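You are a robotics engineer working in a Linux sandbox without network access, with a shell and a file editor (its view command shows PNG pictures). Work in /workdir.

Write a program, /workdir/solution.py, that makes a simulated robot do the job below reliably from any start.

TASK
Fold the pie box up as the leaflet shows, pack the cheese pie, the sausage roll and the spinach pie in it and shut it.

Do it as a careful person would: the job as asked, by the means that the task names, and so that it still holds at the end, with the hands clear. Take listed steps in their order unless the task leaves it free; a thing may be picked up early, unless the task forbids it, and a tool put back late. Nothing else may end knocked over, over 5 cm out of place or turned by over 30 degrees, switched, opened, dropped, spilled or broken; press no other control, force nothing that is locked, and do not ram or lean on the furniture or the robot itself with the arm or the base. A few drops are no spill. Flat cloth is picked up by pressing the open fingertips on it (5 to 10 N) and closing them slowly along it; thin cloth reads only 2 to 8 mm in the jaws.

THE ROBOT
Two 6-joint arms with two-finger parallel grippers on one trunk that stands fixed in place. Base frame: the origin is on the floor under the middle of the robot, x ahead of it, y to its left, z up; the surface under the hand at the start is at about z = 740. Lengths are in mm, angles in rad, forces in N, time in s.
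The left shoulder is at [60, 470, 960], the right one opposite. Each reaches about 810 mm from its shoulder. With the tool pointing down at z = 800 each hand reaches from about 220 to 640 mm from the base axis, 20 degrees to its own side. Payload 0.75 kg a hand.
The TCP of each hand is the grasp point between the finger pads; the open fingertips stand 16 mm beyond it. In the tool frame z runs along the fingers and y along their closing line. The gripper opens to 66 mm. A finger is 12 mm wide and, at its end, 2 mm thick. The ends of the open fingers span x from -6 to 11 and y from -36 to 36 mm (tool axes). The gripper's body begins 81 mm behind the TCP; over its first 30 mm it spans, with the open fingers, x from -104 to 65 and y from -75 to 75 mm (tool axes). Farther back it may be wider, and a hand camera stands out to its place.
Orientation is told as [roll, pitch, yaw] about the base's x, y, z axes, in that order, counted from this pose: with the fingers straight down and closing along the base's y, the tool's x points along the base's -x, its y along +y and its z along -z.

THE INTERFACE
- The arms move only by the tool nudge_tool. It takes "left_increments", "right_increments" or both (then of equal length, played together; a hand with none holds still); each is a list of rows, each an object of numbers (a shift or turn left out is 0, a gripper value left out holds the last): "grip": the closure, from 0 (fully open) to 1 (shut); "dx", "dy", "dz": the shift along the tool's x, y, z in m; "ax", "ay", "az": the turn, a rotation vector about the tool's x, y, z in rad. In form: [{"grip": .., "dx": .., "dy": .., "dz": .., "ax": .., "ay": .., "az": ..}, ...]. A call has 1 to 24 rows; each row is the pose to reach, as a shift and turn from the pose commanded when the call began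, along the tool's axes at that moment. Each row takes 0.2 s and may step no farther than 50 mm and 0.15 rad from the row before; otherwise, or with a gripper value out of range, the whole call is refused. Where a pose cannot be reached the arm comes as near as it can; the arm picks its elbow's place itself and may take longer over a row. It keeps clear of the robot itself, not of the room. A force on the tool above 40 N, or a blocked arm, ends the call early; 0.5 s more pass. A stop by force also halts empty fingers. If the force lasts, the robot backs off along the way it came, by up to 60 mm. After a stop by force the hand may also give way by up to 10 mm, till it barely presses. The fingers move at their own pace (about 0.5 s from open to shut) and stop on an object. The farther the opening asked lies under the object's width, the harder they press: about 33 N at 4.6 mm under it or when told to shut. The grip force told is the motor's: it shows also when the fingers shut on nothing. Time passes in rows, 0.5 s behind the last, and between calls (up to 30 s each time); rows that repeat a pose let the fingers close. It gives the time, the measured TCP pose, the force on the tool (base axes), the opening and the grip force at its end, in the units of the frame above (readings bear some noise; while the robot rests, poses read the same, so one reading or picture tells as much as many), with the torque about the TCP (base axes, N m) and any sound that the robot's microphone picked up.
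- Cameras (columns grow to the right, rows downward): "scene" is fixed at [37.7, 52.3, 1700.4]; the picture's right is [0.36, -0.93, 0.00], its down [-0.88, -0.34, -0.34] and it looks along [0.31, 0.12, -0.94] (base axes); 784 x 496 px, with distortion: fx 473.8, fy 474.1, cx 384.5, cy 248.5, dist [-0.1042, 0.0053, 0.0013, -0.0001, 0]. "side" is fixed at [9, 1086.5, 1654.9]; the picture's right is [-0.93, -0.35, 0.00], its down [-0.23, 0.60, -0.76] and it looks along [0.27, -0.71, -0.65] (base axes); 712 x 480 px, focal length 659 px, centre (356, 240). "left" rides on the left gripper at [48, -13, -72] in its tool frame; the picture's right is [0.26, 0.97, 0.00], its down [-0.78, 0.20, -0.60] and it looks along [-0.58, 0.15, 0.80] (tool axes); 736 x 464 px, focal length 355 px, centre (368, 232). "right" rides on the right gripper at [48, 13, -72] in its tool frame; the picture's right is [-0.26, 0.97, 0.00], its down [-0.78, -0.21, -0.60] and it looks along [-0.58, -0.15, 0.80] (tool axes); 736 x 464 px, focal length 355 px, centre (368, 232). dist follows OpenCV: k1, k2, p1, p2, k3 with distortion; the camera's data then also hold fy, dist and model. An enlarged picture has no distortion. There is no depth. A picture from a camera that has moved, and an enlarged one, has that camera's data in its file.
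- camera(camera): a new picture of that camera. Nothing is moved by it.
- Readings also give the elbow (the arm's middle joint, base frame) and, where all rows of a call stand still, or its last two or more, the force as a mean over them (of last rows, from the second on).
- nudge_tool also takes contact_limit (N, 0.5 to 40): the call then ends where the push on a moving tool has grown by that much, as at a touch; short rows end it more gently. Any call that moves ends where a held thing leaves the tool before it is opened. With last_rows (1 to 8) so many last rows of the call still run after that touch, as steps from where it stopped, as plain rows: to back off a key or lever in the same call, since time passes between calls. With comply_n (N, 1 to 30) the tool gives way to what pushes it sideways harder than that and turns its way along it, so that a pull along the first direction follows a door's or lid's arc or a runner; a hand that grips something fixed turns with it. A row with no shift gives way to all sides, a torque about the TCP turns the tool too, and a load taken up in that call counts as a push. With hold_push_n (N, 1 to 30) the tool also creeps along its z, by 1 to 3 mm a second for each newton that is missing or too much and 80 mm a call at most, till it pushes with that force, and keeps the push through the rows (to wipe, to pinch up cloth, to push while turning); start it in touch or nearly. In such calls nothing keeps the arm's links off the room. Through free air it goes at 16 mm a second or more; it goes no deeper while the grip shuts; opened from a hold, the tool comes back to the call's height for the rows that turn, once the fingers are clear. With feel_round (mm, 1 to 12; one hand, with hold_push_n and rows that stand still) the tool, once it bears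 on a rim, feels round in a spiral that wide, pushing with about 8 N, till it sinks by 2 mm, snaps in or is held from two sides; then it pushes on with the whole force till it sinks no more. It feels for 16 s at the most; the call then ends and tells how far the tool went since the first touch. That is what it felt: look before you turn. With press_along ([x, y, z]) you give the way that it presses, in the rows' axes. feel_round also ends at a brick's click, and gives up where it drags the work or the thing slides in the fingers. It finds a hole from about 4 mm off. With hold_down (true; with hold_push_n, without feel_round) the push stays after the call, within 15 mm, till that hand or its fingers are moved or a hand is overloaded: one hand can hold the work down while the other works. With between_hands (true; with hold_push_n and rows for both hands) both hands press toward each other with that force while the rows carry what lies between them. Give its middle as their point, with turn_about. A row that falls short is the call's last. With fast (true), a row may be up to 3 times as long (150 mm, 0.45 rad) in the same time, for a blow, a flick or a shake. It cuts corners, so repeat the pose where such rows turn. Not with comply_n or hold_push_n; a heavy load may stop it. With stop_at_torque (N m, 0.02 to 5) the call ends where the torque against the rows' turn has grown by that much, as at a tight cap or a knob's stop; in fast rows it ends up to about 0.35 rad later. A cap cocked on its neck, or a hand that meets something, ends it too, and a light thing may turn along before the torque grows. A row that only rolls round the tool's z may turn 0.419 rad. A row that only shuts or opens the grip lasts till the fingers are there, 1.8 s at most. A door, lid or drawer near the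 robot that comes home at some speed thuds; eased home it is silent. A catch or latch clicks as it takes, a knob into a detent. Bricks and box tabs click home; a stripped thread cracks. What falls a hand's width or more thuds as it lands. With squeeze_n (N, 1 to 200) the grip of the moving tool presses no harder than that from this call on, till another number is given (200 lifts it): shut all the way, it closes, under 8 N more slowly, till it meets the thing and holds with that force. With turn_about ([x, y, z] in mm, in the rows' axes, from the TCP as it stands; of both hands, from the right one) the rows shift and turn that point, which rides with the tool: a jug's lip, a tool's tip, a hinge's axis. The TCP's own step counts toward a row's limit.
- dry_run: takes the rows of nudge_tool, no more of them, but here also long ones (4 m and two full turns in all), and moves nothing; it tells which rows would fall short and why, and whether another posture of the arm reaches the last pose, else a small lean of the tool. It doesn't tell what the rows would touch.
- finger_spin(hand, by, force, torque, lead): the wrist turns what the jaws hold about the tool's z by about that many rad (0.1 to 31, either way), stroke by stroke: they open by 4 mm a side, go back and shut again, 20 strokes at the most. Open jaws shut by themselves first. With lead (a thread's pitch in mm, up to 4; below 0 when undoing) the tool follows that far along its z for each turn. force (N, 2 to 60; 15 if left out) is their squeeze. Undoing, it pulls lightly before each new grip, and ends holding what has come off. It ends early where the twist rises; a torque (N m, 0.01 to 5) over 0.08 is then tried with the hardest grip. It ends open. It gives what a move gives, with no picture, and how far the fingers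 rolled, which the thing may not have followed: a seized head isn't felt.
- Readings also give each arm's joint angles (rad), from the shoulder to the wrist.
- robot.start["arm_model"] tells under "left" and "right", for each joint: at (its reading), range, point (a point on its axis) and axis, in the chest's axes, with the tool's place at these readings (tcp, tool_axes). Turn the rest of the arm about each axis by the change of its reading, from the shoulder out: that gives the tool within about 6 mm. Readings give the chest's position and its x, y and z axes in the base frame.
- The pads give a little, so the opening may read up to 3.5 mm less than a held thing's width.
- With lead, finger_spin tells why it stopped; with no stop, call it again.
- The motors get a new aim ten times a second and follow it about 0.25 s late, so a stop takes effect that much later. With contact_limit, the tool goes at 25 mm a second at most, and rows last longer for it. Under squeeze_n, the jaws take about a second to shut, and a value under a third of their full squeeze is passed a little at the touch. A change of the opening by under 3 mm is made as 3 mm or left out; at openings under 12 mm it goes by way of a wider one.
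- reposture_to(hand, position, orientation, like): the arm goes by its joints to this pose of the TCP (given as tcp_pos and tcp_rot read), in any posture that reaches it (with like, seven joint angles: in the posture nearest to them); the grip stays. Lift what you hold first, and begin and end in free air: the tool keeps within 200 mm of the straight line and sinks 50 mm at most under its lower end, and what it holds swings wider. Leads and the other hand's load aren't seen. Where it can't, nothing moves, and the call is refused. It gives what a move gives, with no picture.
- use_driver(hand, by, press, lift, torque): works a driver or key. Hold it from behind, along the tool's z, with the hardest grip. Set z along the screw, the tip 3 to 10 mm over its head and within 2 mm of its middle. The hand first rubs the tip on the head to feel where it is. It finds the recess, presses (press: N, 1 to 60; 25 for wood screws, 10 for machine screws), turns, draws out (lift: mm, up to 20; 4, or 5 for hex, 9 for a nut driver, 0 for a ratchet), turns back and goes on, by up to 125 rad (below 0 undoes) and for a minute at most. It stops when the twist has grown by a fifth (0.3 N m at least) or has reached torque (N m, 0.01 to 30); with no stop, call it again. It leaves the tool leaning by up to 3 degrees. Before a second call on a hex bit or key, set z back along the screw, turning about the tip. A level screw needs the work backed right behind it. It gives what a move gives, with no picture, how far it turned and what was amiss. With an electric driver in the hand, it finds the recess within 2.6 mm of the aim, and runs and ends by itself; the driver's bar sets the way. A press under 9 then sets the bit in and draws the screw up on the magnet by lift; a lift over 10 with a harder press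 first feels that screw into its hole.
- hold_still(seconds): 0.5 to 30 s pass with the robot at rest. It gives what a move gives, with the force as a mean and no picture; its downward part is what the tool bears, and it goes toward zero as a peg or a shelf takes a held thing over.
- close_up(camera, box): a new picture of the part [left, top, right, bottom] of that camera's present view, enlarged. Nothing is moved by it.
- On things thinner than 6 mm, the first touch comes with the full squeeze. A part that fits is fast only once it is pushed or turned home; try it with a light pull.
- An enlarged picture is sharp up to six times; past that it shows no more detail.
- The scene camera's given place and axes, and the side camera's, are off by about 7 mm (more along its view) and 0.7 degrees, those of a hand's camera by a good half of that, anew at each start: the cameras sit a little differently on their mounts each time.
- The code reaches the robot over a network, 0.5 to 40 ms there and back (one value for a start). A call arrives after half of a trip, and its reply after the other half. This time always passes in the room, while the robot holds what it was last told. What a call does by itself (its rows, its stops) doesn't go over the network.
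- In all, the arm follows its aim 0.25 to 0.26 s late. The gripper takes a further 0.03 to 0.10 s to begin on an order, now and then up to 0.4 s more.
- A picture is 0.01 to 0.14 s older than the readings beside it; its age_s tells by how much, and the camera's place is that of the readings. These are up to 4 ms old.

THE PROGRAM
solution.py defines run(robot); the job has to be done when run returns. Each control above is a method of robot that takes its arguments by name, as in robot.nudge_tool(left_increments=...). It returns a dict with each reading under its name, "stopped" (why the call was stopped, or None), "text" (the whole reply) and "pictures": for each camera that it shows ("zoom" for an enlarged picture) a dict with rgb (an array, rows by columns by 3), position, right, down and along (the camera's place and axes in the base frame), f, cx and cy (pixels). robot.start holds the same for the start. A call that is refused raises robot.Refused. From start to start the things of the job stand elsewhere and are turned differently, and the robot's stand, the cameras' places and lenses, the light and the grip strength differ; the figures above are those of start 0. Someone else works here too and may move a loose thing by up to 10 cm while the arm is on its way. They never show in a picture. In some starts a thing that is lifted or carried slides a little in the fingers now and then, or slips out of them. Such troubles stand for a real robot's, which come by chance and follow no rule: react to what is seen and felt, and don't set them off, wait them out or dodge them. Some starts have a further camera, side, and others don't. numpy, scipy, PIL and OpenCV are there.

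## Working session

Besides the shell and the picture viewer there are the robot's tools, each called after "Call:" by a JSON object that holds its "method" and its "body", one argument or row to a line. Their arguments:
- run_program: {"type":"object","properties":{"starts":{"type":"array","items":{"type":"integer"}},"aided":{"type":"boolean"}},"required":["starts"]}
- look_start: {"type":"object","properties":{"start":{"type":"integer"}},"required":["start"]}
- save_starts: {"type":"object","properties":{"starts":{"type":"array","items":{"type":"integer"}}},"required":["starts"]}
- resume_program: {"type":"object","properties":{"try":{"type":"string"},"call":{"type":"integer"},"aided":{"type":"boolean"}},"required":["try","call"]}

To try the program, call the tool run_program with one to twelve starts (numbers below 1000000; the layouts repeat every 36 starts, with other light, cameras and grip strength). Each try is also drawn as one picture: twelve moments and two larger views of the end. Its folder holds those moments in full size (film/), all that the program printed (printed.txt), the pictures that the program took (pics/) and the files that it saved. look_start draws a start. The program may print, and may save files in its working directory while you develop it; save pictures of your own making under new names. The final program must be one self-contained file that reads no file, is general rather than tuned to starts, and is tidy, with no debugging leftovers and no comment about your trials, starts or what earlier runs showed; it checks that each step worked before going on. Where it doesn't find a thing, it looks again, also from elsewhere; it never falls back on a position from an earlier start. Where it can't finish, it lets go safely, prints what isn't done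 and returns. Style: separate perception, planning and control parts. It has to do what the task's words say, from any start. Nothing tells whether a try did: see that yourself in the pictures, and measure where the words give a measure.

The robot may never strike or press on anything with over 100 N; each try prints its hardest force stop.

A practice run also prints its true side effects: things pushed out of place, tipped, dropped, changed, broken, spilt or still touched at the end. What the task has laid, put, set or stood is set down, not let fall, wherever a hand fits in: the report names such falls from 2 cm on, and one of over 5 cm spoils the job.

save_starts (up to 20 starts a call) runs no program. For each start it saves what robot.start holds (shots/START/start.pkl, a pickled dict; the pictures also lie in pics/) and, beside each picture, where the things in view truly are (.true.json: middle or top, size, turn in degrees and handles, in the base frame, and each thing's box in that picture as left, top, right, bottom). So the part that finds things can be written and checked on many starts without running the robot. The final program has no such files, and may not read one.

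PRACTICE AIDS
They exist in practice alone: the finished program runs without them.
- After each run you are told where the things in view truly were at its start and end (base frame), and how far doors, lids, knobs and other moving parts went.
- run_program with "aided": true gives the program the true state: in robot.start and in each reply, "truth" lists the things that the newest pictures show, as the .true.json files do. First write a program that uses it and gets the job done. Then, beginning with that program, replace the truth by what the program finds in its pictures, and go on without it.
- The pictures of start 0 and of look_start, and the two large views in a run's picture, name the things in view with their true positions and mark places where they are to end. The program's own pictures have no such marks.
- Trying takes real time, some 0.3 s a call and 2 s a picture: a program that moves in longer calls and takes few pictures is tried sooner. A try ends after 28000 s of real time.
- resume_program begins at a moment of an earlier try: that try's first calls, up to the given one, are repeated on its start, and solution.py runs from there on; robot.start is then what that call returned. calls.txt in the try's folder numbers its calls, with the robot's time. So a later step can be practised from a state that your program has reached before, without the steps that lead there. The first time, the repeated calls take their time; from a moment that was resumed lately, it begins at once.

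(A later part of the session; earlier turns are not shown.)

```bash
cd /workdir && V=1 ./lg 76:43 | cut -c1-220 | head -120
```

```text
runs/076_start43
== find the things  #0 t0 cpu1 box(301,275,-129)  
    #1 t3 l[-152 -85 278] w66 F[-2 3 1] r[544 476 279] w66 F[-3 2 1] box(301,275,-129)  tray[408 -107 744]/88 
    #9 t17 l[97 -153 176] w66 F[1 2 1] box(301,275,-129)  tray[408 -107 744]/88  left hand out of reach, approached as far as the arm can: row 7 (row 7: the arm would meet the robot's body; s
!! find the things: a hand could not reach its place send<go<calibrate<survey
    #11 t19 l[97 -153 177] w66 F[1 1 -0] box(301,275,-129)  tray[408 -107 744]/88  left hand out of reach, approached as far as the arm can: row 1 (row 1: the arm would meet the robot's body; s
  cal left [0. 0. 0. 0. 0. 0.] [0. 0. 0.] [0. 0. 0.]
  cal right [0. 0. 0. 0. 0. 0.] [0. 0. 0.] [0. 0. 0.]
  blank err [21.6 -5.8 -0. ] [-0.  -0.  -0.2] leaflet [592.2 208.  740. ] tray [ 383. -117.  740.] ['cheese pie', 'spinach pie', 'sausage roll']
== find the things  #13 t22 cpu3 box(301,275,-129)  
    #21 t36 l[98 -154 175] w66 F[1 2 1] box(301,275,-129)  tray[408 -107 744]/88  left hand out of reach, approached as far as the arm can: row 7 (row 7: the arm would meet the robot's body; s
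!! find the things: a hand could not reach its place send<go<calibrate<survey
    #23 t38 l[96 -153 176] w66 F[-0 1 -1] box(301,275,-129)  tray[408 -107 744]/88  left hand out of reach, approached as far as the arm can: row 1 (row 1: the arm would meet the robot's body; s
  cal left [0. 0. 0. 0. 0. 0.] [0. 0. 0.] [0. 0. 0.]
  cal right [0. 0. 0. 0. 0. 0.] [0. 0. 0.] [0. 0. 0.]
  blank err [21.6 -5.8 -0. ] [-0.  -0.  -0.1] leaflet [592.2 208.  740. ] tray [ 383. -117.  740.] ['cheese pie', 'spinach pie', 'sausage roll']
END t41 cpu5 box(301,275,-129)  
```

```bash
cd /workdir && sed -n 1,330p src/k_job.py
```

```text
LID_STATES = [{"lid": lid, "tuck": tuck} for lid, tuck in ((90, 88), (76, 98), (48, 66), (26, 64), (5, 64))]


class Hold:
    """A hand's hold on the box: the tool in the box's frame, the box's place on the table and how it is lifted from there."""

    def __init__(self, grasp, flat):
        self.grasp, self.flat, self.lift = grasp, flat, Pose()

    @property
    def lifted(self):
        """The side that is off the table, if any."""
        return None if self.lift.R[2, 2] > 0.999 else "right" if self.lift.R[2, 0] > 0 else "left"

    def note(self, pose):
        """Takes in that the box is seen at this pose, where it has turned or slid in the jaws."""
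        tool = self.flat @ self.lift @ self.grasp
        self.flat = laid_flat(pose @ self.lift.inverse())
        self.grasp = (self.flat @ self.lift).inverse() @ tool


def laid_flat(pose):
    return on_table(*pose.p[:2], Box(pose).yaw)


def close_to(a, b, mm, degrees):
    shift, angle = a.gap(b)
    return shift < mm and angle < rad(degrees)


def in_box(place):
    return abs(place.p[0]) < 80 and abs(place.p[1]) < 50


class Job:
    """Does the steps in their order. What is seen of the box tells which step is next, so a failed one is done again."""

    TRIES = 4

    def __init__(self, robot):
        self.world = World()
        self.hands = Hands(robot, self.world)
        self.eyes = Eyes(self.hands, self.world)
        self.planner = Planner(self.hands.arms, self.world)
        self.holds, self.tabs = {}, Counter()
        self.surveyed, self.carried = False, None

    @property
    def box(self):
        return self.world.box

    @property
    def angles(self):
        return self.world.box.angles

    @property
    def locked(self):
        """The sides both of whose tabs have been heard to click home."""
        return [side for side in SIDES if self.tabs[side] >= 2]

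    def steps(self):
        """Each step's name, whether it is done, how it is done, and how it may have left the creases if it fails."""
        angles = self.angles if self.box else Box(Pose()).angles

        def unsure(*names):
            return [{name: angles[name] for name in names}]

        yield "find the things", self.surveyed, self.survey, []
        for wall in WALLS:
            yield f"raise the {wall} wall", angles[wall] > 62, partial(self.raise_wall, wall), unsure(wall, f"left {wall} ear")
        for side in ("right", "left"):
            outer, top, inner = (f"{side} {part}" for part in ("outer", "top", "inner"))
            rolled = angles[top] > 30
            for wall in WALLS:
                ear = f"{side} {wall} ear"
                yield f"fold the {ear} in", rolled or angles[ear] > 70, partial(self.fold_ear, side, wall), unsure(ear)
            yield f"raise the {side} side", rolled or angles[outer] > 35, partial(self.raise_side, side), unsure(outer)
            if side == "right":
                yield "set the back wall upright", rolled or angles["back"] > 82, self.square_back, unsure("back")
            shapes = [dict(zip((outer, top, inner), shape)) for shape in ((48, 0, 0), (51, 57, 37), (90, 82, 98))]
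            yield f"roll and lock the {side} side", side in self.locked, partial(self.lock_side, side), shapes
        for name in BERTHS:
            yield f"pack the {name}", name in self.world.packed, partial(self.pack, name), []
        for part in ("left wing", "tuck", "right wing"):
            least, step = (48, self.fold_tuck) if part == "tuck" else (86, partial(self.fold_wing, part.split()[0]))
            yield f"fold the lid's {part}", angles[part] > least or angles["lid"] > 35, step, unsure(part)
        yield "shut the lid", angles["lid"] > 86, self.shut, LID_STATES

    def run(self):
        tries = Counter()
        while True:
            left = [(name, step, outcomes) for name, done, step, outcomes in self.steps() if not done]
            if not left or tries[left[0][0]] >= self.TRIES:
                break
            tries[left[0][0]] += 1
            self.attempt(*left[0])
        self.clear_hands()
        print("Not done: " + "; ".join(step[0] for step in left) if left else "The box is folded, packed and shut.")

    def attempt(self, name, step, outcomes):
        try:
            step()
        except (Trouble, self.hands.robot.Refused) as trouble:
            print(f"Could not {name}: {trouble}")
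            self.recover(outcomes)

    def clear_hands(self):
        """Sets down what is held, lets go and takes both hands out of the way, as far as that can be done."""
        moves = [self.put_back] + [partial(self.withdraw, hand) for hand in HANDS if hand not in self.holds]
        moves += [partial(move, hand) for hand in self.holds for move in (self.let_go, self.withdraw)]
        for move in moves:
            try:
                move()
            except (Trouble, self.hands.robot.Refused) as trouble:
                print("While clearing the hands: %s" % trouble)
        self.holds = {}

    def withdraw(self, hand):
        hands = self.hands
        if np.abs(hands.goal[hand] - hands.arms[hand].home).max() > 0.05:
            hands.ease_off(hand, max(hands.width(hand), 26))
            try:
                hands.draw_back(hand, 50)
            finally:
                hands.home(hand)

    def put_back(self):
        """Sets a pastry that is still in the hand down where it was taken."""
        if self.carried is not None:
            (stroke, frame), self.carried = self.carried, None
            if self.hands.width(stroke.hand) > 15:
                self.hands.enter(stroke, frame, keep_grip=True)
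                self.hands.send({stroke.hand: self.hands.line(stroke.hand, frame @ stroke.end + UP, step=12)})
                self.hands.jaws(stroke.hand, OPEN, 3, squeeze_n=200)

    def recover(self, outcomes):
        self.clear_hands()
        if self.surveyed:
            try:
                self.look(*outcomes, mm=25, degrees=12, doubt=45 if len(outcomes) == 1 else 7)
            except Trouble as trouble:
                print(f"While looking again: {trouble}")

    def survey(self):
        hands, world = self.hands, self.world
        hands.send({hand: hands.swing(hand, arm.home) for hand, arm in hands.arms.items()}, dict.fromkeys(HANDS, OPEN))
        view = self.eyes.table()
        fit = find_box([view], {}, {})
        if fit.agreement < 0.6:
            raise Trouble("the blank is not to be seen")
        world.box = fit.box
        self.find_things(view)
        self.calibrate()
        self.find_things(self.eyes.table())
        self.surveyed = True

    def find_things(self, view):
        world, reach = self.world, np.vstack(outlines(self.box))
        leaflet = find_leaflet(view) or on_table(reach[:, 0].max(), 0, 0)
        world.leaflet = leaflet @ Pose((max(0, leaflet.inverse()(reach)[:, 0].max() + 4), 0, 0))
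        world.near_edge = reach[:, 0].min()
        self.find_food(view)
        if world.tray is not None:
            world.table_end = on_table(0, TRAY.placed(world.tray).points[:, 1].min(), 0)

    def find_food(self, view):
        """Finds the tray and the pastries that are still to be packed."""
        world = self.world
        world.tray = find_tray(view) or world.tray
        world.pastries = find_pastries(view, world, [name for name in PASTRIES if name not in world.packed])

    def calibrate(self):
        def overview():
            return Fit([self.eyes.overhead(np.vstack(outlines(self.box)))], self.box, floating(15, 2), {}).solve()

        before, sightings = overview(), {}
        for hand in HANDS:
            sightings[hand] = []
            for q in self.planner.viewpoints(hand):
                self.hands.go(hand, q)
                sightings[hand] += filter(None, [self.eyes.sight_blank(hand, self.box)])
            self.hands.home(hand)
            if len(sightings[hand]) < 3:
                raise Trouble("the %s hand's camera does not see the blank well" % hand)
        fit = overview()
        if not close_to(fit.box.pose, before.box.pose, 4, 1):
            raise Trouble("the blank has been moved")
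        self.eyes.scene, pose = calibrate(self.hands.arms, Sighting(fit, 0.1), sightings)
        self.world.box = Box(pose)

    def creases(self):
        """Where each crease is taken to be while it isn't worked on, and how many degrees it may be off."""
        result = {name: (angle, 3) if angle > 10 else (0, 2) for name, angle in self.angles.items() if name != "floor"}
        if self.angles["back"] > 10:
            result["back"] = self.angles["back"], 7
        result.update((name, (angle, 0.3)) for name, angle in self.angles.items() if "wing" in name and angle > 70)
        for side in self.locked:
            result.update({side + " " + part: (90, 0) for part in ("back ear", "front ear", "outer", "top", "inner")})
            result.update(dict.fromkeys(WALLS, (89, 1)))
        return result

    def look(self, *expected, mm=8, degrees=4, doubt=20):
        """Brings what is known of the box up to date; expected are guesses at the creases that were worked on."""
        creases, pose_doubt, pivot = self.creases(), lying(mm, degrees), (0, 0, 0)
        for hold in self.holds.values():
            pose_doubt += vec(0, 0, 1.5, rad(1.2), rad(1.2), 0)
            if hold.lifted:
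                pose_doubt[3], pivot = rad(4), PIVOTS[hold.lifted]
            if hold.lifted == "right":
                creases.update({"left top": (6, 3), "left inner": (4, 3)})
        angles, doubts = ({name: pair[i] for name, pair in creases.items()} for i in (0, 1))
        doubts.update((name, doubt) for guess in expected for name in guess)
        pose = self.box.pose if self.holds else laid_flat(self.box.pose)
        guesses = [Box(pose, {**angles, **guess}) for guess in expected or [{}]]
        self.world.box = self.perceive(guesses, pose_doubt, doubts, pivot)

    def perceive(self, guesses, pose_doubt, doubts, pivot):
        """Looks for the box where it should be, then around there, then all over the table."""
        fit = self.eyes.box(guesses, pose_doubt, doubts, pivot)
        if fit.agreement < 0.6:
            fit = self.eyes.box(guesses, np.maximum(pose_doubt, lying(60, 20)), doubts, pivot)
        if fit.agreement < 0.6 and not self.holds:
            fit = find_box([self.eyes.table()], fit.prior.angles, doubts)
        if fit.agreement < 0.6:
            raise Trouble("the box is not to be seen as it should be")
        return fit.box

    def turn_to(self, hand, point, azimuth, elevation):
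        """Brings a hand's camera before a point of the box, if it can get there; the direction is in the box's frame."""
        q = self.planner.viewpoint(hand, self.box.pose(point), deg(self.box.yaw) + azimuth, elevation)
        self.hands.go(hand, self.hands.arms[hand].home if q is None else q, OPEN)

    def confirm(self):
        """Looks again once a hand has arrived, since the box may have been moved meanwhile."""
        before = self.box.pose
        self.look()
        if not close_to(before, self.box.pose, 12, 6):
            raise Trouble("the box has been moved")

    def approach(self, plan):
        """Goes to the start of the stroke that plan makes from the creases' angles, and gives that stroke."""
        self.hands.enter(plan(self.angles), self.box.pose)
        self.confirm()
        return plan(self.angles)

    def take(self, hand, plan):
        """Pinches the box."""
        stroke = self.approach(plan)
        self.hands.perform(stroke, self.box.pose)
        self.hands.jaws(hand, 0, 2)
        self.note_hold(hand)

    def note_hold(self, hand):
        self.holds[hand] = Hold(self.box.pose.inverse() @ self.hands.pose(hand), self.box.pose)

    def let_go(self, hand, distance=70):
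        hold = self.holds.get(hand)
        if hold:
            if hold.lifted:
                self.move_box(hand, [hold.flat @ hold.lift, hold.flat])
            del self.holds[hand]
            self.hands.jaws(hand, 28, 2)
            self.hands.draw_back(hand, distance)

    def move_box(self, hand, poses):
        self.hands.glide(hand, *[pose @ self.holds[hand].grasp for pose in along_way(poses, 14)], rest=1)
        self.world.box = Box(poses[-1], self.angles)

    def stands_for(self, station, flat):
        """Whether a place of the box is near the one chosen for a step and will do for it."""
        goal = self.planner.place(station)
        return close_to(flat, goal, 5, 2) or close_to(flat, goal, 25, 8) and self.planner.suits(station, flat, 3)

    def shift(self, hand, station):
        """Takes the held box to its place for a step, lifted on the way as it is at the higher end."""
        hold, goal = self.holds[hand], self.planner.place(station)
        self.hands.home(OTHER[hand])
        lift = min(hold.lift, station.lift, key=lambda pose: pose.R[2, 2])
        way = [pose @ lift for pose in self.planner.way(hold.flat, goal, lift)]
        self.move_box(hand, [hold.flat @ hold.lift] + way + [goal @ station.lift])
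        hold.flat, hold.lift = goal, station.lift

    def carry(self, hand, station):
        """Shifts the held box until it is seen to stand right for a step."""
        hold = self.holds[hand]
        for _ in range(3):
            if close_to(hold.lift, station.lift, 13, 4.5) and self.stands_for(station, hold.flat):
                return
            self.shift(hand, station)
            self.look(mm=12, degrees=6)
            if not close_to(self.box.pose, hold.flat @ hold.lift, 35, 16):
                raise Trouble("the box has not come along")
            hold.note(self.box.pose)

    def free_blank(self):
        """The right hand holds the tray still while the left hand draws the blank out from under it."""
        hands, stroke = self.hands, self.planner.tray_hold("right")
        way = self.planner.straight_way(self.box.pose)
        paths = self.reach_for(way, "left")
        hands.enter(stroke, Pose())
        hands.perform(stroke, Pose())
        hands.pin("right", 9)
        self.drag(way, paths)
        hands.unload("right", 50 * UP)
        hands.home("right")
        self.find_food(self.eyes.table())

    def slide(self, station):
        """Slides the flat-sided blank toward its place for a step, a fingertip of each hand on it, till it will do."""
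        for _ in range(10):
            if self.planner.suits(station, self.box.pose, 5) or self.stands_for(station, self.box.pose):
                return
            if self.world.overlap():
                self.free_blank()
                continue
            goal = self.planner.place(station)
            way = [self.box.pose] + along_way(self.planner.way(self.box.pose, goal), 12)
            way = way[:4 + next((i for i, pose in enumerate(way) if self.planner.suits(station, pose, 10)), len(way))]
            hands = [hand for hand in HANDS if len(self.planner.pad(hand, way)) > min(3, len(way) - 1)]
            if len(hands) < 2:
                way, hands = self.planner.straight_way(goal), hands or ["left"]
            self.drag(way, self.reach_for(way, *hands))
        raise Trouble("the blank does not slide to its place")

    def reach_for(self, way, *hands):
        """Brings fingertips over the blank, and gives their paths along as much of the way as all can go."""
        paths = {hand: self.planner.pad(hand, way) for hand in hands}
        count = min(len(path) for path in paths.values())
```

```bash
cd /workdir && cat src/j_hands.py src/e_motion.py
```

```text
class Hands(Motion):
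    """Moves that keep clear of what is known to stand around. A move that is cut short raises Trouble."""

    def __init__(self, robot, world):
        super().__init__(robot)
        self.world = world

    def space(self, hand, box=None, without=None):
        other = self.arms[OTHER[hand]]
        parts = {"other " + name: part for name, part in arm_parts(other, other.q, self.width(other.name)).items()}
        return Space(self.arms[hand], {**self.world.things(without), **parts}, box)

    def send(self, rows, widths=None, **options):
        grips = {hand: 1 - np.clip(np.asarray(width, float) / OPEN, 0, 1) for hand, width in (widths or {}).items()}
        stop = self.play(rows, grips, **options)
        if stop or "out of reach" in self.reply["text"]:
            raise Trouble(stop or "a hand could not reach its place")

    def check(self, hand, postures, widths, without=None):
        space = self.space(hand, without=without)
        for q, width in zip(postures, np.broadcast_to(widths, len(postures))):
            gap, part, thing = space.nearest(q, width, ("table", "tray"))
            if gap < (-12 if thing.startswith("other") else -3 if thing in PASTRIES else 1):
                raise Trouble("the %s hand's %s would meet the %s" % (hand, part, thing))

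    def go(self, hand, q, width=None):
        """Goes to a posture round whatever is in the way; the wrist is turned over or back high up."""
        arm = self.arms[hand]
        if q[4] * self.goal[hand][4] < 0:
            self.go(hand, arm.gate(q[4] > 0), width)
            self.reposture(hand, arm.gate(q[4] < 0))
        self.regain(hand)
        if np.abs(q - self.goal[hand]).max() < 1e-3 and width is None:
            return
        space, widest = self.space(hand, self.world.box), max(self.width(hand), width or 0)
        route = space.route(self.goal[hand], q, widest) or space.route(self.goal[hand], q, widest, 12)
        if route is None:
            raise Trouble("the %s hand finds no way round the %s" % (hand, space.nearest(q, widest)[2]))
        self.send({hand: self.swing(hand, *route)}, {} if width is None else {hand: width})

    def home(self, *hands):
        for hand in hands:
            self.go(hand, self.arms[hand].home)

    def glide(self, hand, *poses, step=30.0, rest=0, width=None, without=None, **options):
        """Goes along straight lines."""
        postures = self.line(hand, *poses, step=step, rest=rest)
        self.check(hand, postures, self.width(hand), without)
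        self.send({hand: postures}, {} if width is None else {hand: width}, **options)

    def jaws(self, hand, width, rows=1, **options):
        self.send({hand: [self.goal[hand]] * rows}, {hand: width}, **options)

    def draw_back(self, hand, distance):
        self.glide(hand, self.meant(hand) @ Pose((0, 0, -distance)), step=20)

    def enter(self, stroke, frame, keep_grip=False):
        """Goes to the start of a stroke."""
        pose, width = stroke.keys[0]
        q = self.arms[stroke.hand].posture(frame @ pose, slack=0.15, over=stroke.over)
        if q is None:
            raise Trouble("the %s hand cannot reach %s" % (stroke.hand, np.round(frame(pose.p))))
        self.go(stroke.hand, q, None if keep_grip else width)

    def perform(self, stroke, frame, legs=slice(1, None), keep_grip=False, without=None):
        """Makes these legs of a stroke, coming to rest after each."""
        hand = stroke.hand
        for leg in stroke.legs[legs]:
            postures, widths = self.postures(hand, [frame @ pose for pose, _ in leg]), [width for _, width in leg]
            self.check(hand, postures, widths, without)
            self.send({hand: postures}, {} if keep_grip else {hand: widths})

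    def toward(self, hand, q, rows):
        return [self.goal[hand] + (q - self.goal[hand]) * (i + 1) / rows for i in range(rows)]

    def from_here(self, hand, poses, tip=TIP):
        """Postures for poses that start from where a pushing arm truly is."""
        return self.postures(hand, poses, tip, seed=self.arms[hand].q)

    def bear(self, hand, force, q=None, tip=TIP, rows=4):
        """Pushes with a force against what holds the tip back."""
        arm = self.arms[hand]
        self.send({hand: self.toward(hand, arm.loaded(arm.q if q is None else q, force, tip), rows)})

    def ease_off(self, hand, width):
        """Stops pushing and opens the jaws to that width."""
        self.send({hand: self.toward(hand, self.arms[hand].q.copy(), 3)}, {hand: width}, squeeze_n=200)

    def unload(self, hand, shift):
        """Stops pushing and goes off by the shift."""
        pose, count = self.pose(hand), 1 + int(norm(shift) / 15)
        away = self.from_here(hand, [pose + shift * (i + 1) / count for i in range(count)])
        self.send({hand: self.toward(hand, self.arms[hand].q.copy(), 2) + away})

    def pin(self, hand, force):
        """Presses the shut fingers down, somewhat along their own line so that they don't skid."""
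        way = 0.47 * self.pose(hand).R[:, 2] * (1, 1, 0) - UP
        self.bear(hand, 0.6 * force * way, self.goal[hand])
        gain = 0.8
        for _ in range(3):
            self.bear(hand, gain * force * way, rows=2)
            missing = force - self.force(hand)[2]
            if abs(missing) < 3:
                break
            gain = min(gain + 0.8 * missing / force, 1.3)

    def pry(self, hand, edge, outward, length):
        """From the table beside a flap: slides a fingertip against its edge and, pushing on, lifts it by friction."""
        arm, tip, down, push = self.arms[hand], fingertip(OPEN / 2), 9, 9
        self.bear(hand, -0.7 * down * UP, self.goal[hand], tip)
        start = self.pose(hand)
        slide = -outward * ((start(tip) - edge) @ outward + 3)
        rows = [arm.loaded(q, -down * (UP + 0.8 * outward), tip)
                for q in self.from_here(hand, [start + slide * share for share in np.linspace(0, 1, 5)], tip)]
        self.send({hand: self.toward(hand, rows[0], 2) + rows[1:]})
        self.bear(hand, -down * UP - (push + 3) * outward, tip=tip)
        start, angles = self.pose(hand), rad(np.arange(0, 61, 5))
        spokes = [outward * np.cos(angle) + UP * np.sin(angle) for angle in angles]
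        arc = [Pose(start(tip) + (spoke - outward) * length, turn(0.35 * angle * np.cross(outward, UP)) @ start.R) @ Pose(-tip)
               for spoke, angle in zip(spokes, angles)]
        rows = [arm.loaded(q, -push * spoke, tip) for q, spoke in zip(self.from_here(hand, arc, tip), spokes)]
        self.send({hand: self.toward(hand, rows[0], 2) + rows[1:]})
        self.unload(hand, 25 * spokes[-1])

    def drag(self, paths, push=9):
        """Presses shut fingers on the blank and takes it along, slowly and leading by its friction."""
        pressing = {"hold_push_n": push, "press": -UP}
        for hand, poses in paths.items():
            self.glide(hand, poses[0] + 8 * UP)
        self.send({hand: [self.goal[hand]] * 9 for hand in paths}, **pressing)
        rows = {}
        for hand, marks in paths.items():
            rise = (self.meant(hand).p - marks[0].p) * UP
            poses = marks[:1] + [a.toward(b, share) for a, b in zip(marks, marks[1:]) for share in (1 / 3, 2 / 3, 1)]
            postures = self.postures(hand, [pose + rise for pose in poses[1:]])
            steps = np.diff([pose(TIP) for pose in poses], axis=0)
            pulls = [0.6 * push * step / max(norm(step), 0.7) for step in steps]
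            rows[hand] = [self.arms[hand].loaded(q, pull) for q, pull in zip(postures, pulls)]
            rows[hand] += [rows[hand][-1], postures[-1], postures[-1]]
        self.send(rows, **pressing)
        self.send({hand: self.line(hand, self.meant(hand) + 50 * UP) for hand in paths})


class Trouble(Exception):
    """A step that did not go as planned."""


STIFFNESS = 2.0


class Motion:
    """Moves the arms along paths of true tool poses, making up for the joints' sag and friction."""

    def __init__(self, robot):
        self.robot = robot
        self.arms = {h: Arm(h, robot.start) for h in HANDS}
        self.clicks = 0
        self.read(robot.start)
        self.aim, self.goal, self.way, self.sure = {}, {}, {}, {}
        for hand in HANDS:
            self.forget(hand)
            self.sure[hand] = False

    def read(self, reply):
        self.reply = reply
        self.clicks += reply["text"].count("click")
        for hand, arm in self.arms.items():
            arm.q = arm.refined(np.array(reply[hand + "_joint angles"])[JOINTS], reply[hand + "_tcp_pos"])
        return reply

    def forget(self, hand):
        """Takes the arm's command to be where the arm is."""
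        arm = self.arms[hand]
        self.aim[hand], self.goal[hand], self.way[hand] = arm.nominal(arm.q), arm.q.copy(), np.zeros(6)
        self.sure[hand] = False

    def pose(self, hand):
        return self.arms[hand].pose()

    def meant(self, hand):
        """The pose that the hand was last sent to."""
        return self.arms[hand].pose(self.goal[hand])

    def force(self, hand):
        return np.array(self.reply[hand + "_contact_force"], float)

    def width(self, hand):
        return self.reply[hand + "_width"]

    def postures(self, hand, poses, tip=TIP, slack=0.06, seed=None):
        arm, result = self.arms[hand], [self.goal[hand] if seed is None else seed]
        for pose in poses:
            q = arm.solve(pose, result[-1], tip, slack)
            if q is None:
                raise Trouble("the %s hand cannot reach %s" % (hand, np.round(pose.p)))
            result.append(q)
        return result[1:]

    def command(self, hand, q):
        """The pose to command so that the arm goes on to the posture."""
        arm = self.arms[hand]
        self.way[hand] = np.clip(self.way[hand] + (q - self.goal[hand]) / 0.004, -1, 1)
        self.goal[hand] = q
        low, high = arm.limits.T
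        return arm.nominal(np.clip(q - arm.lag(q, self.way[hand]), low + 0.005, high - 0.005))

    def play(self, rows, grip=None, press=None, **options):
        """Plays rows of joint postures, {hand: [q]}; tells why the call was stopped, if it was."""
        count = max(len(r) for r in rows.values())
        for first in range(0, count, 24):
            request, played = {}, {}
            for hand, postures in rows.items():
                played[hand] = [(self.goal[hand], self.aim[hand])]
                for i in range(first, min(first + 24, count)):
                    q = postures[min(i, len(postures) - 1)]
                    played[hand].append((q, self.within_step(played[hand][-1][1], self.command(hand, q))))
                closures = np.broadcast_to((grip or {}).get(hand), count)[first:]
                request[hand + "_increments"] = [self.row(hand, pose, closure)
                                                 for (_, pose), closure in zip(played[hand][1:], closures)]
            if press is not None:
                options["press_along"] = unit(sum(press @ self.aim[hand].R for hand in rows)).tolist()
            reply = self.read(self.robot.nudge_tool(**request, **options))
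            self.follow(played, press, options.get("hold_push_n", 0))
            if reply["stopped"]:
                return reply["stopped"]
        return None

    def follow(self, played, press, push):
        """Works out where the last call has left the commands."""
        stop = self.reply["stopped"] or ""
        on_line = "lies on the row's line" in stop
        for hand, arm in self.arms.items():
            if "force" in stop and not on_line or hand + " hand out of reach" in self.reply["text"]:
                self.forget(hand)
            elif hand in played:
                now = arm.nominal(arm.q)
                self.aim[hand] = played[hand][-1][1]
                if stop:
                    marks = [pose for _, pose in played[hand]]
                    between = [a.toward(b, s) for a, b in zip(marks, marks[1:]) for s in np.linspace(0, 1, 9)]
                    self.aim[hand] = min(between, key=lambda pose: norm(pose.p - now.p))
                    self.goal[hand], self.sure[hand] = arm.q.copy(), False
                if press is not None:
                    crept = press * ((now.p - arm.nominal(self.goal[hand]).p) @ press)
                    self.aim[hand] += crept + press * push / STIFFNESS
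                    q = arm.solve(self.meant(hand) + crept, self.goal[hand], slack=0.3)
                    self.goal[hand], self.sure[hand] = arm.q.copy() if q is None else q, False

    @staticmethod
    def within_step(start, pose):
        shift, angle = start.gap(pose)
        return start.toward(pose, min(1.0, 49 / max(shift, 1e-9), 0.147 / max(angle, 1e-9)))

    def row(self, hand, pose, grip):
        step = self.aim[hand].inverse() @ pose
        values = np.r_[step.p / 1000, turn_vector(step.R)]
        row = {key: float(v) for key, v in zip(("dx", "dy", "dz", "ax", "ay", "az"), values)}
        if grip is not None:
            row["grip"] = float(grip)
        return row

    def regain(self, hand):
        """In free air: sets the command anew in absolute terms, once it is no longer known exactly."""
        if not self.sure[hand]:
            self.reposture(hand, self.goal[hand])

    def reposture(self, hand, q):
        pose = self.command(hand, q)
        angles = Rotation.from_matrix(pose.R @ FINGERS_DOWN).as_euler("xyz")
        self.read(self.robot.reposture_to(hand=hand, position=pose.p.tolist(), orientation=angles.tolist(),
                                          like=np.insert(q, 2, 0).tolist()))
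        self.aim[hand], self.sure[hand] = pose, True

    def line(self, hand, *poses, step=30.0, rest=0, tip=TIP):
        """Postures along straight lines from the present goal through the poses."""
        path, start = [], self.meant(hand)
        for pose in poses:
            shift, angle = start.gap(pose)
            count = max(1, int(np.ceil(max(shift / step, angle / 0.12))))
            path += [start.toward(pose, (i + 1) / count) for i in range(count)]
            start = pose
        return self.postures(hand, path + [start] * rest, tip)

    def swing(self, hand, *goals):
        """Postures along straight lines in joint space."""
        arm, path = self.arms[hand], []
        start = self.goal[hand]
        for goal in goals:
            marks = [arm.nominal(start + (goal - start) * s) for s in np.linspace(0, 1, 13)]
            gaps = np.array([a.gap(b) for a, b in zip(marks, marks[1:])])
            effort = np.r_[0, np.cumsum(np.maximum(gaps[:, 0] / 38, gaps[:, 1] / 0.125) + 1e-6)]
            count = int(np.ceil(effort[-1]))
            shares = np.interp(np.linspace(0, effort[-1], count + 1)[1:], effort, np.linspace(0, 1, 13))
            path += [start + (goal - start) * s for s in shares]
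            start = goal
        return path

    def wait(self, seconds):
        self.read(self.robot.hold_still(seconds=seconds))
```

```bash
cd /workdir && sed -n 330,610p src/k_job.py
```

```text
        count = min(len(path) for path in paths.values())
        if count < 2:
            raise Trouble("the blank is out of reach")
        for hand, path in paths.items():
            self.hands.go(hand, self.hands.arms[hand].posture(path[0] + 27 * UP), 0)
        self.confirm()
        return {hand: path[:count] for hand, path in paths.items()}

    def drag(self, way, paths):
        self.hands.drag(paths)
        self.world.box = Box(way[min(map(len, paths.values())) - 1], self.angles)
        self.look(mm=25, degrees=12)

    def pry_ear(self, wall):
        """The right hand pins the blank while the left hand lifts the wall's left ear off the table."""
        hands, ear = self.hands, "left %s ear" % wall
        hands.enter(prying(wall), self.box.pose)
        hands.perform(self.approach(lambda angles: pinning(wall)), self.box.pose)
        hands.pin("right", 22)
        for _ in range(3):
            self.look()
            hands.enter(prying(wall), self.box.pose)
            hands.perform(prying(wall), self.box.pose)
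            hands.pry("left", self.box.pose((-143, WALLS[wall] * 85, 0)), -self.box.pose.R[:, 0], EAR_LENGTH)
            self.look({ear: 22})
            if ear_is_up(wall, self.angles):
                break
        hands.unload("right", vec(0, -20, 50))
        hands.home("right")
        if not ear_is_up(wall, self.angles):
            raise Trouble("the ear stays flat")

    def raise_wall(self, wall):
        hands, ear = self.hands, "left %s ear" % wall
        self.slide(wall_station(wall, self.angles))
        if not ear_is_up(wall, self.angles):
            self.pry_ear(wall)
        hands.home("right")
        stroke = self.approach(partial(wall_raising, wall))
        hands.perform(stroke, self.box.pose, slice(1, 4))
        hands.jaws("left", 0)
        hands.perform(stroke, self.box.pose, slice(4, None))
        self.holds["left"] = hold = Hold(stroke.end, self.box.pose)
        self.look({wall: 88, ear: 0})
        if self.angles[wall] < 62:
            raise Trouble("the ear has slipped from the jaws")
        if wall == "back":
            self.shift("left", wall_station("front", self.angles))
        hands.perform(wall_creasing(wall), hold.flat, slice(1, -1))
        hands.wait(10)
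        hands.perform(wall_creasing(wall), hold.flat, slice(-1, None))
        del self.holds["left"]
        hands.jaws("left", 28, 3)
        hands.draw_back("left", 50)
        self.world.box = self.box.but({wall: 85, ear: 0})
        hands.home("left")
        self.look({wall: 84, ear: 0}, mm=15, degrees=7)

    def hold_for(self, side):
        """Has the other hand hold the box while a side is folded; gives that hand."""
        hand = OTHER[side]
        if hand not in self.holds:
            self.let_go(side)
            if side == "right":
                self.hands.home("right")
                self.take(hand, lambda angles: front_grip(angles["front"]))
                self.hands.glide(hand, self.box.pose @ front_grip().end, rest=1)
                self.note_hold(hand)
                self.world.box = self.box.but({"front": 90})
            else:
                self.hands.home("left")
                self.take(hand, lambda angles: side_grip("right"))
        return hand

    def fold_ear(self, side, wall):
        self.carry(self.hold_for(side), ear_station(side, self.angles))
        stroke = back_ear_folding(side, self.angles) if wall == "back" else front_ear_folding(side)
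        self.sweep(stroke, -2, 10)
        self.look({f"{side} {wall} ear": 89})

    def sweep(self, stroke, pause, seconds):
        """Makes a folding stroke, holding the crease at its farthest for a while so that it sets."""
        self.hands.enter(stroke, self.box.pose)
        self.hands.perform(stroke, self.box.pose, slice(1, pause))
        self.hands.wait(seconds)
        self.hands.perform(stroke, self.box.pose, slice(pause, None))

    def raise_side(self, side):
        self.carry(self.hold_for(side), raising_station(side, self.angles))
        self.sweep(side_raising(side), -4, 10)
        self.look({side + " outer": 50})

    def square_back(self):
        self.carry(self.hold_for("right"), rolling_station("right", self.angles))
        self.let_go("left", 45)
        self.look({"front": 88})
        self.hands.perform(self.approach(back_squaring), self.box.pose, slice(1, 3))
        self.hands.jaws("left", 0)
        self.hands.perform(back_squaring(self.angles), self.box.pose, slice(3, None))
        self.hands.jaws("left", 0)
        self.hands.jaws("left", 26, 2)
        self.hands.glide("left", self.hands.meant("left") + 70 * UP)
        self.look({"back": 86})

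    def lock_side(self, side):
        """Rolls the side's inner wall over the ears, squeezes it flat and presses its tabs into the floor's slots."""
        hands = self.hands
        self.carry(self.hold_for(side), rolling_station(side, self.angles))
        stroke, clicks = side_rolling(side, self.angles), hands.clicks
        hands.enter(stroke, self.box.pose)
        try:
            hands.perform(stroke, self.box.pose)
            self.double_wall(side)
            for squeeze, push in ((6, 15), (10, 24), (15, 32)):
                if self.tabs[side] + hands.clicks - clicks < 2:
                    hands.jaws(side, 14, 2)
                    hands.glide(side, self.box.pose @ side_locking(side, 40), rest=1)
                    hands.jaws(side, 0, 6, squeeze_n=squeeze)
                    hands.bear(side, -push * UP)
                    hands.ease_off(side, 14)
        finally:
            self.tabs[side] += hands.clicks - clicks
            hands.ease_off(side, 22 if hands.width(side) < 18 else OPEN)
            hands.draw_back(side, np.clip(TABLE + 115 - hands.meant(side).p[2], 30, 95))
        if side not in self.locked:
            raise Trouble("the tabs did not click home")
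        self.look()

    def double_wall(self, side):
        """Squeezes the inner wall against the outer one, low down, since its tabs must scrape over the floor."""
        hands = self.hands
        for height in (14, 8, 8):
            hands.glide(side, self.box.pose @ side_locking(side, height), rest=5, width=0)
            if hands.width(side) < 9:
                return
            hands.jaws(side, 26, 3)
        raise Trouble("the inner wall does not go home")

    def set_at(self, station):
        """Has the left hand slide the made-up box to its place for a step, unless it stands there."""
        for hand in list(self.holds):
            self.let_go(hand)
        if not self.stands_for(station, self.box.pose):
            self.hands.home("right")
            self.take("left", lambda angles: turning_grip())
            self.carry("left", station)
            self.let_go("left")
            self.hands.home("left")
            self.look()

    def find_pastry(self, name):
        """Looks from above and, failing that, with the right hand's camera into the box, at the tray and around the box.

        Gives the pastry's pose in the frame of the box, or None.
        """
        world, names = self.world, [other for other in PASTRIES if other not in self.world.packed]
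        self.find_food(self.eyes.table())
        tray = [] if world.tray is None else [self.box.pose.inverse()(world.tray.p)]
        for point in [(0, 12, 20), *tray, (0, -170, 0), (190, -60, 0), (-170, -100, 0), (150, 170, 0)]:
            if name in world.pastries:
                break
            self.turn_to("right", point, -90, 62)
            view = self.eyes.from_hand("right", self.box.pose(np.add(point, rounded(300, 200, 0) @ np.eye(2, 3))))
            world.pastries.update(find_pastries(view, world, names))
        return self.box.pose.inverse() @ world.pastries[name] if name in world.pastries else None

    def spot(self, hand, poses):
        """Where the hand's camera shows the pastries that should be at about these poses."""
        focus = np.vstack([pose(PASTRIES[name].points * (2.5, 2.5, 1)) for name, pose in poses.items()])
        return fit_pastries(self.eyes.from_hand(hand, focus), self.box, poses)

    def pack(self, name):
        hand, world = "right", self.world
        self.set_at(packing_station(self.angles))
        self.hands.home(*HANDS)
        place = self.find_pastry(name)
        if place is None:
            raise Trouble("it is not to be seen")
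        if not in_box(place):
            berth = self.planner.berth(hand, name)
            self.pick_up(hand, name, berth)
            self.lay_in(hand, name, berth)
            place = berth.pose
        self.inspect_packing(hand, name, place)

    def pick_up(self, hand, name, berth):
        hands, world = self.hands, self.world
        stroke, frame = self.planner.grasp(hand, name, berth)
        hands.enter(stroke, frame)
        before = world.pastries[name]
        now = self.spot(hand, {name: before}).get(name)
        if now is None or norm(now.p - before.p) > 12 or not PASTRIES[name].round and before.gap(now)[1] > rad(15):
            raise Trouble("it has been moved")
        frame = frame + (now.p - before.p) if PASTRIES[name].round else now @ before.inverse() @ frame
        del world.pastries[name]
        hands.perform(stroke, frame)
        hands.jaws(hand, OPEN)
        self.carried = stroke, frame
        hands.jaws(hand, 0, 8, squeeze_n=4)
        hands.glide(hand, hands.meant(hand) + 90 * UP, step=20)
        self.feel(hand, name)

    def lay_in(self, hand, name, berth):
        hands, stroke = self.hands, placing(hand, berth)
        hands.enter(stroke, self.box.pose, keep_grip=True)
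        self.confirm()
        self.feel(hand, name)
        hands.perform(stroke, self.box.pose, slice(1, -1), keep_grip=True)
        self.feel(hand, name)
        self.carried = None
        hands.perform(stroke, self.box.pose, slice(-1, None))
        hands.jaws(hand, stroke.keys[-1][1], 3)
        hands.glide(hand, hands.meant(hand) @ Pose((0, 0, -25)), self.box.pose @ stroke.start, step=15, squeeze_n=200)

    def feel(self, hand, name):
        if not -16 < self.hands.width(hand) - PASTRIES[name].width < 6:
            raise Trouble("it is not in the jaws as it should be")

    def inspect_packing(self, hand, name, place):
        """Sees that a pastry lies in the box, and where all lie that are in it."""
        world = self.world
        self.turn_to(hand, (0, 12, 20), -90, 62)
        self.look()
        seen = self.spot(hand, {other: self.box.pose @ pose for other, pose in {**world.packed, name: place}.items()})
        if name not in seen:
            place = self.find_pastry(name) or place
            if not in_box(place):
                raise Trouble("it has not stayed in the box")
        world.pastries.pop(name, None)
        world.packed[name] = place
        world.packed.update((other, self.box.pose.inverse() @ pose) for other, pose in seen.items())

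    def hold_lid(self):
        if "right" not in self.holds:
            self.set_at(lid_station(self.angles))
            self.take("right", lid_grip)

    def fold_wing(self, side):
        """The other hand holds the lid, by its tuck flap once that is folded."""
        hand = OTHER[side]
        if self.angles["tuck"] < 30 and side == "left":
            self.hold_lid()
        elif hand not in self.holds:
            if side not in self.holds:
                self.set_at(lid_station(self.angles))
                self.hands.home(side)
            self.take(hand, partial(tuck_grip, hand))
            self.let_go(side, 80)
        self.sweep(wing_folding(side, self.angles), -5, 8)
        self.world.box = self.box.but({side + " wing": 90})
        if self.angles["tuck"] >= 30:
            self.let_go(hand)
        self.inspect_lid()

    def inspect_lid(self):
        """From the front, where it shows best how far the wings are turned in."""
        self.turn_to("left", (0, 25, 130), -90, 30)
        self.look({name: self.angles[name] for name in ("left wing", "right wing") if self.angles[name] > 30})

    def fold_tuck(self):
        self.hold_lid()
        self.sweep(tuck_folding(self.angles), -3, 0.5)
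        self.look({"tuck": 62})

    def shut(self):
        hands = self.hands
        self.set_at(lid_station(self.angles))
        hands.home("right")
        hands.perform(self.approach(shutting), self.box.pose)
        hands.send({"left": [hands.goal["left"]] * 7}, hold_push_n=3, press=-UP)
        hands.wait(10)
        hands.glide("left", hands.meant("left") + 60 * UP, step=10)
        self.world.box = Box(self.box.pose @ Pose((0, -10, 0)), {**self.angles, **LID_STATES[1]})
        hands.home("left")
        self.turn_to("right", (0, 0, 50), -10, 15)
        hands.wait(10)
        self.look(*LID_STATES, mm=20, degrees=6, doubt=7)


def run(robot):
    Job(robot).run()
```

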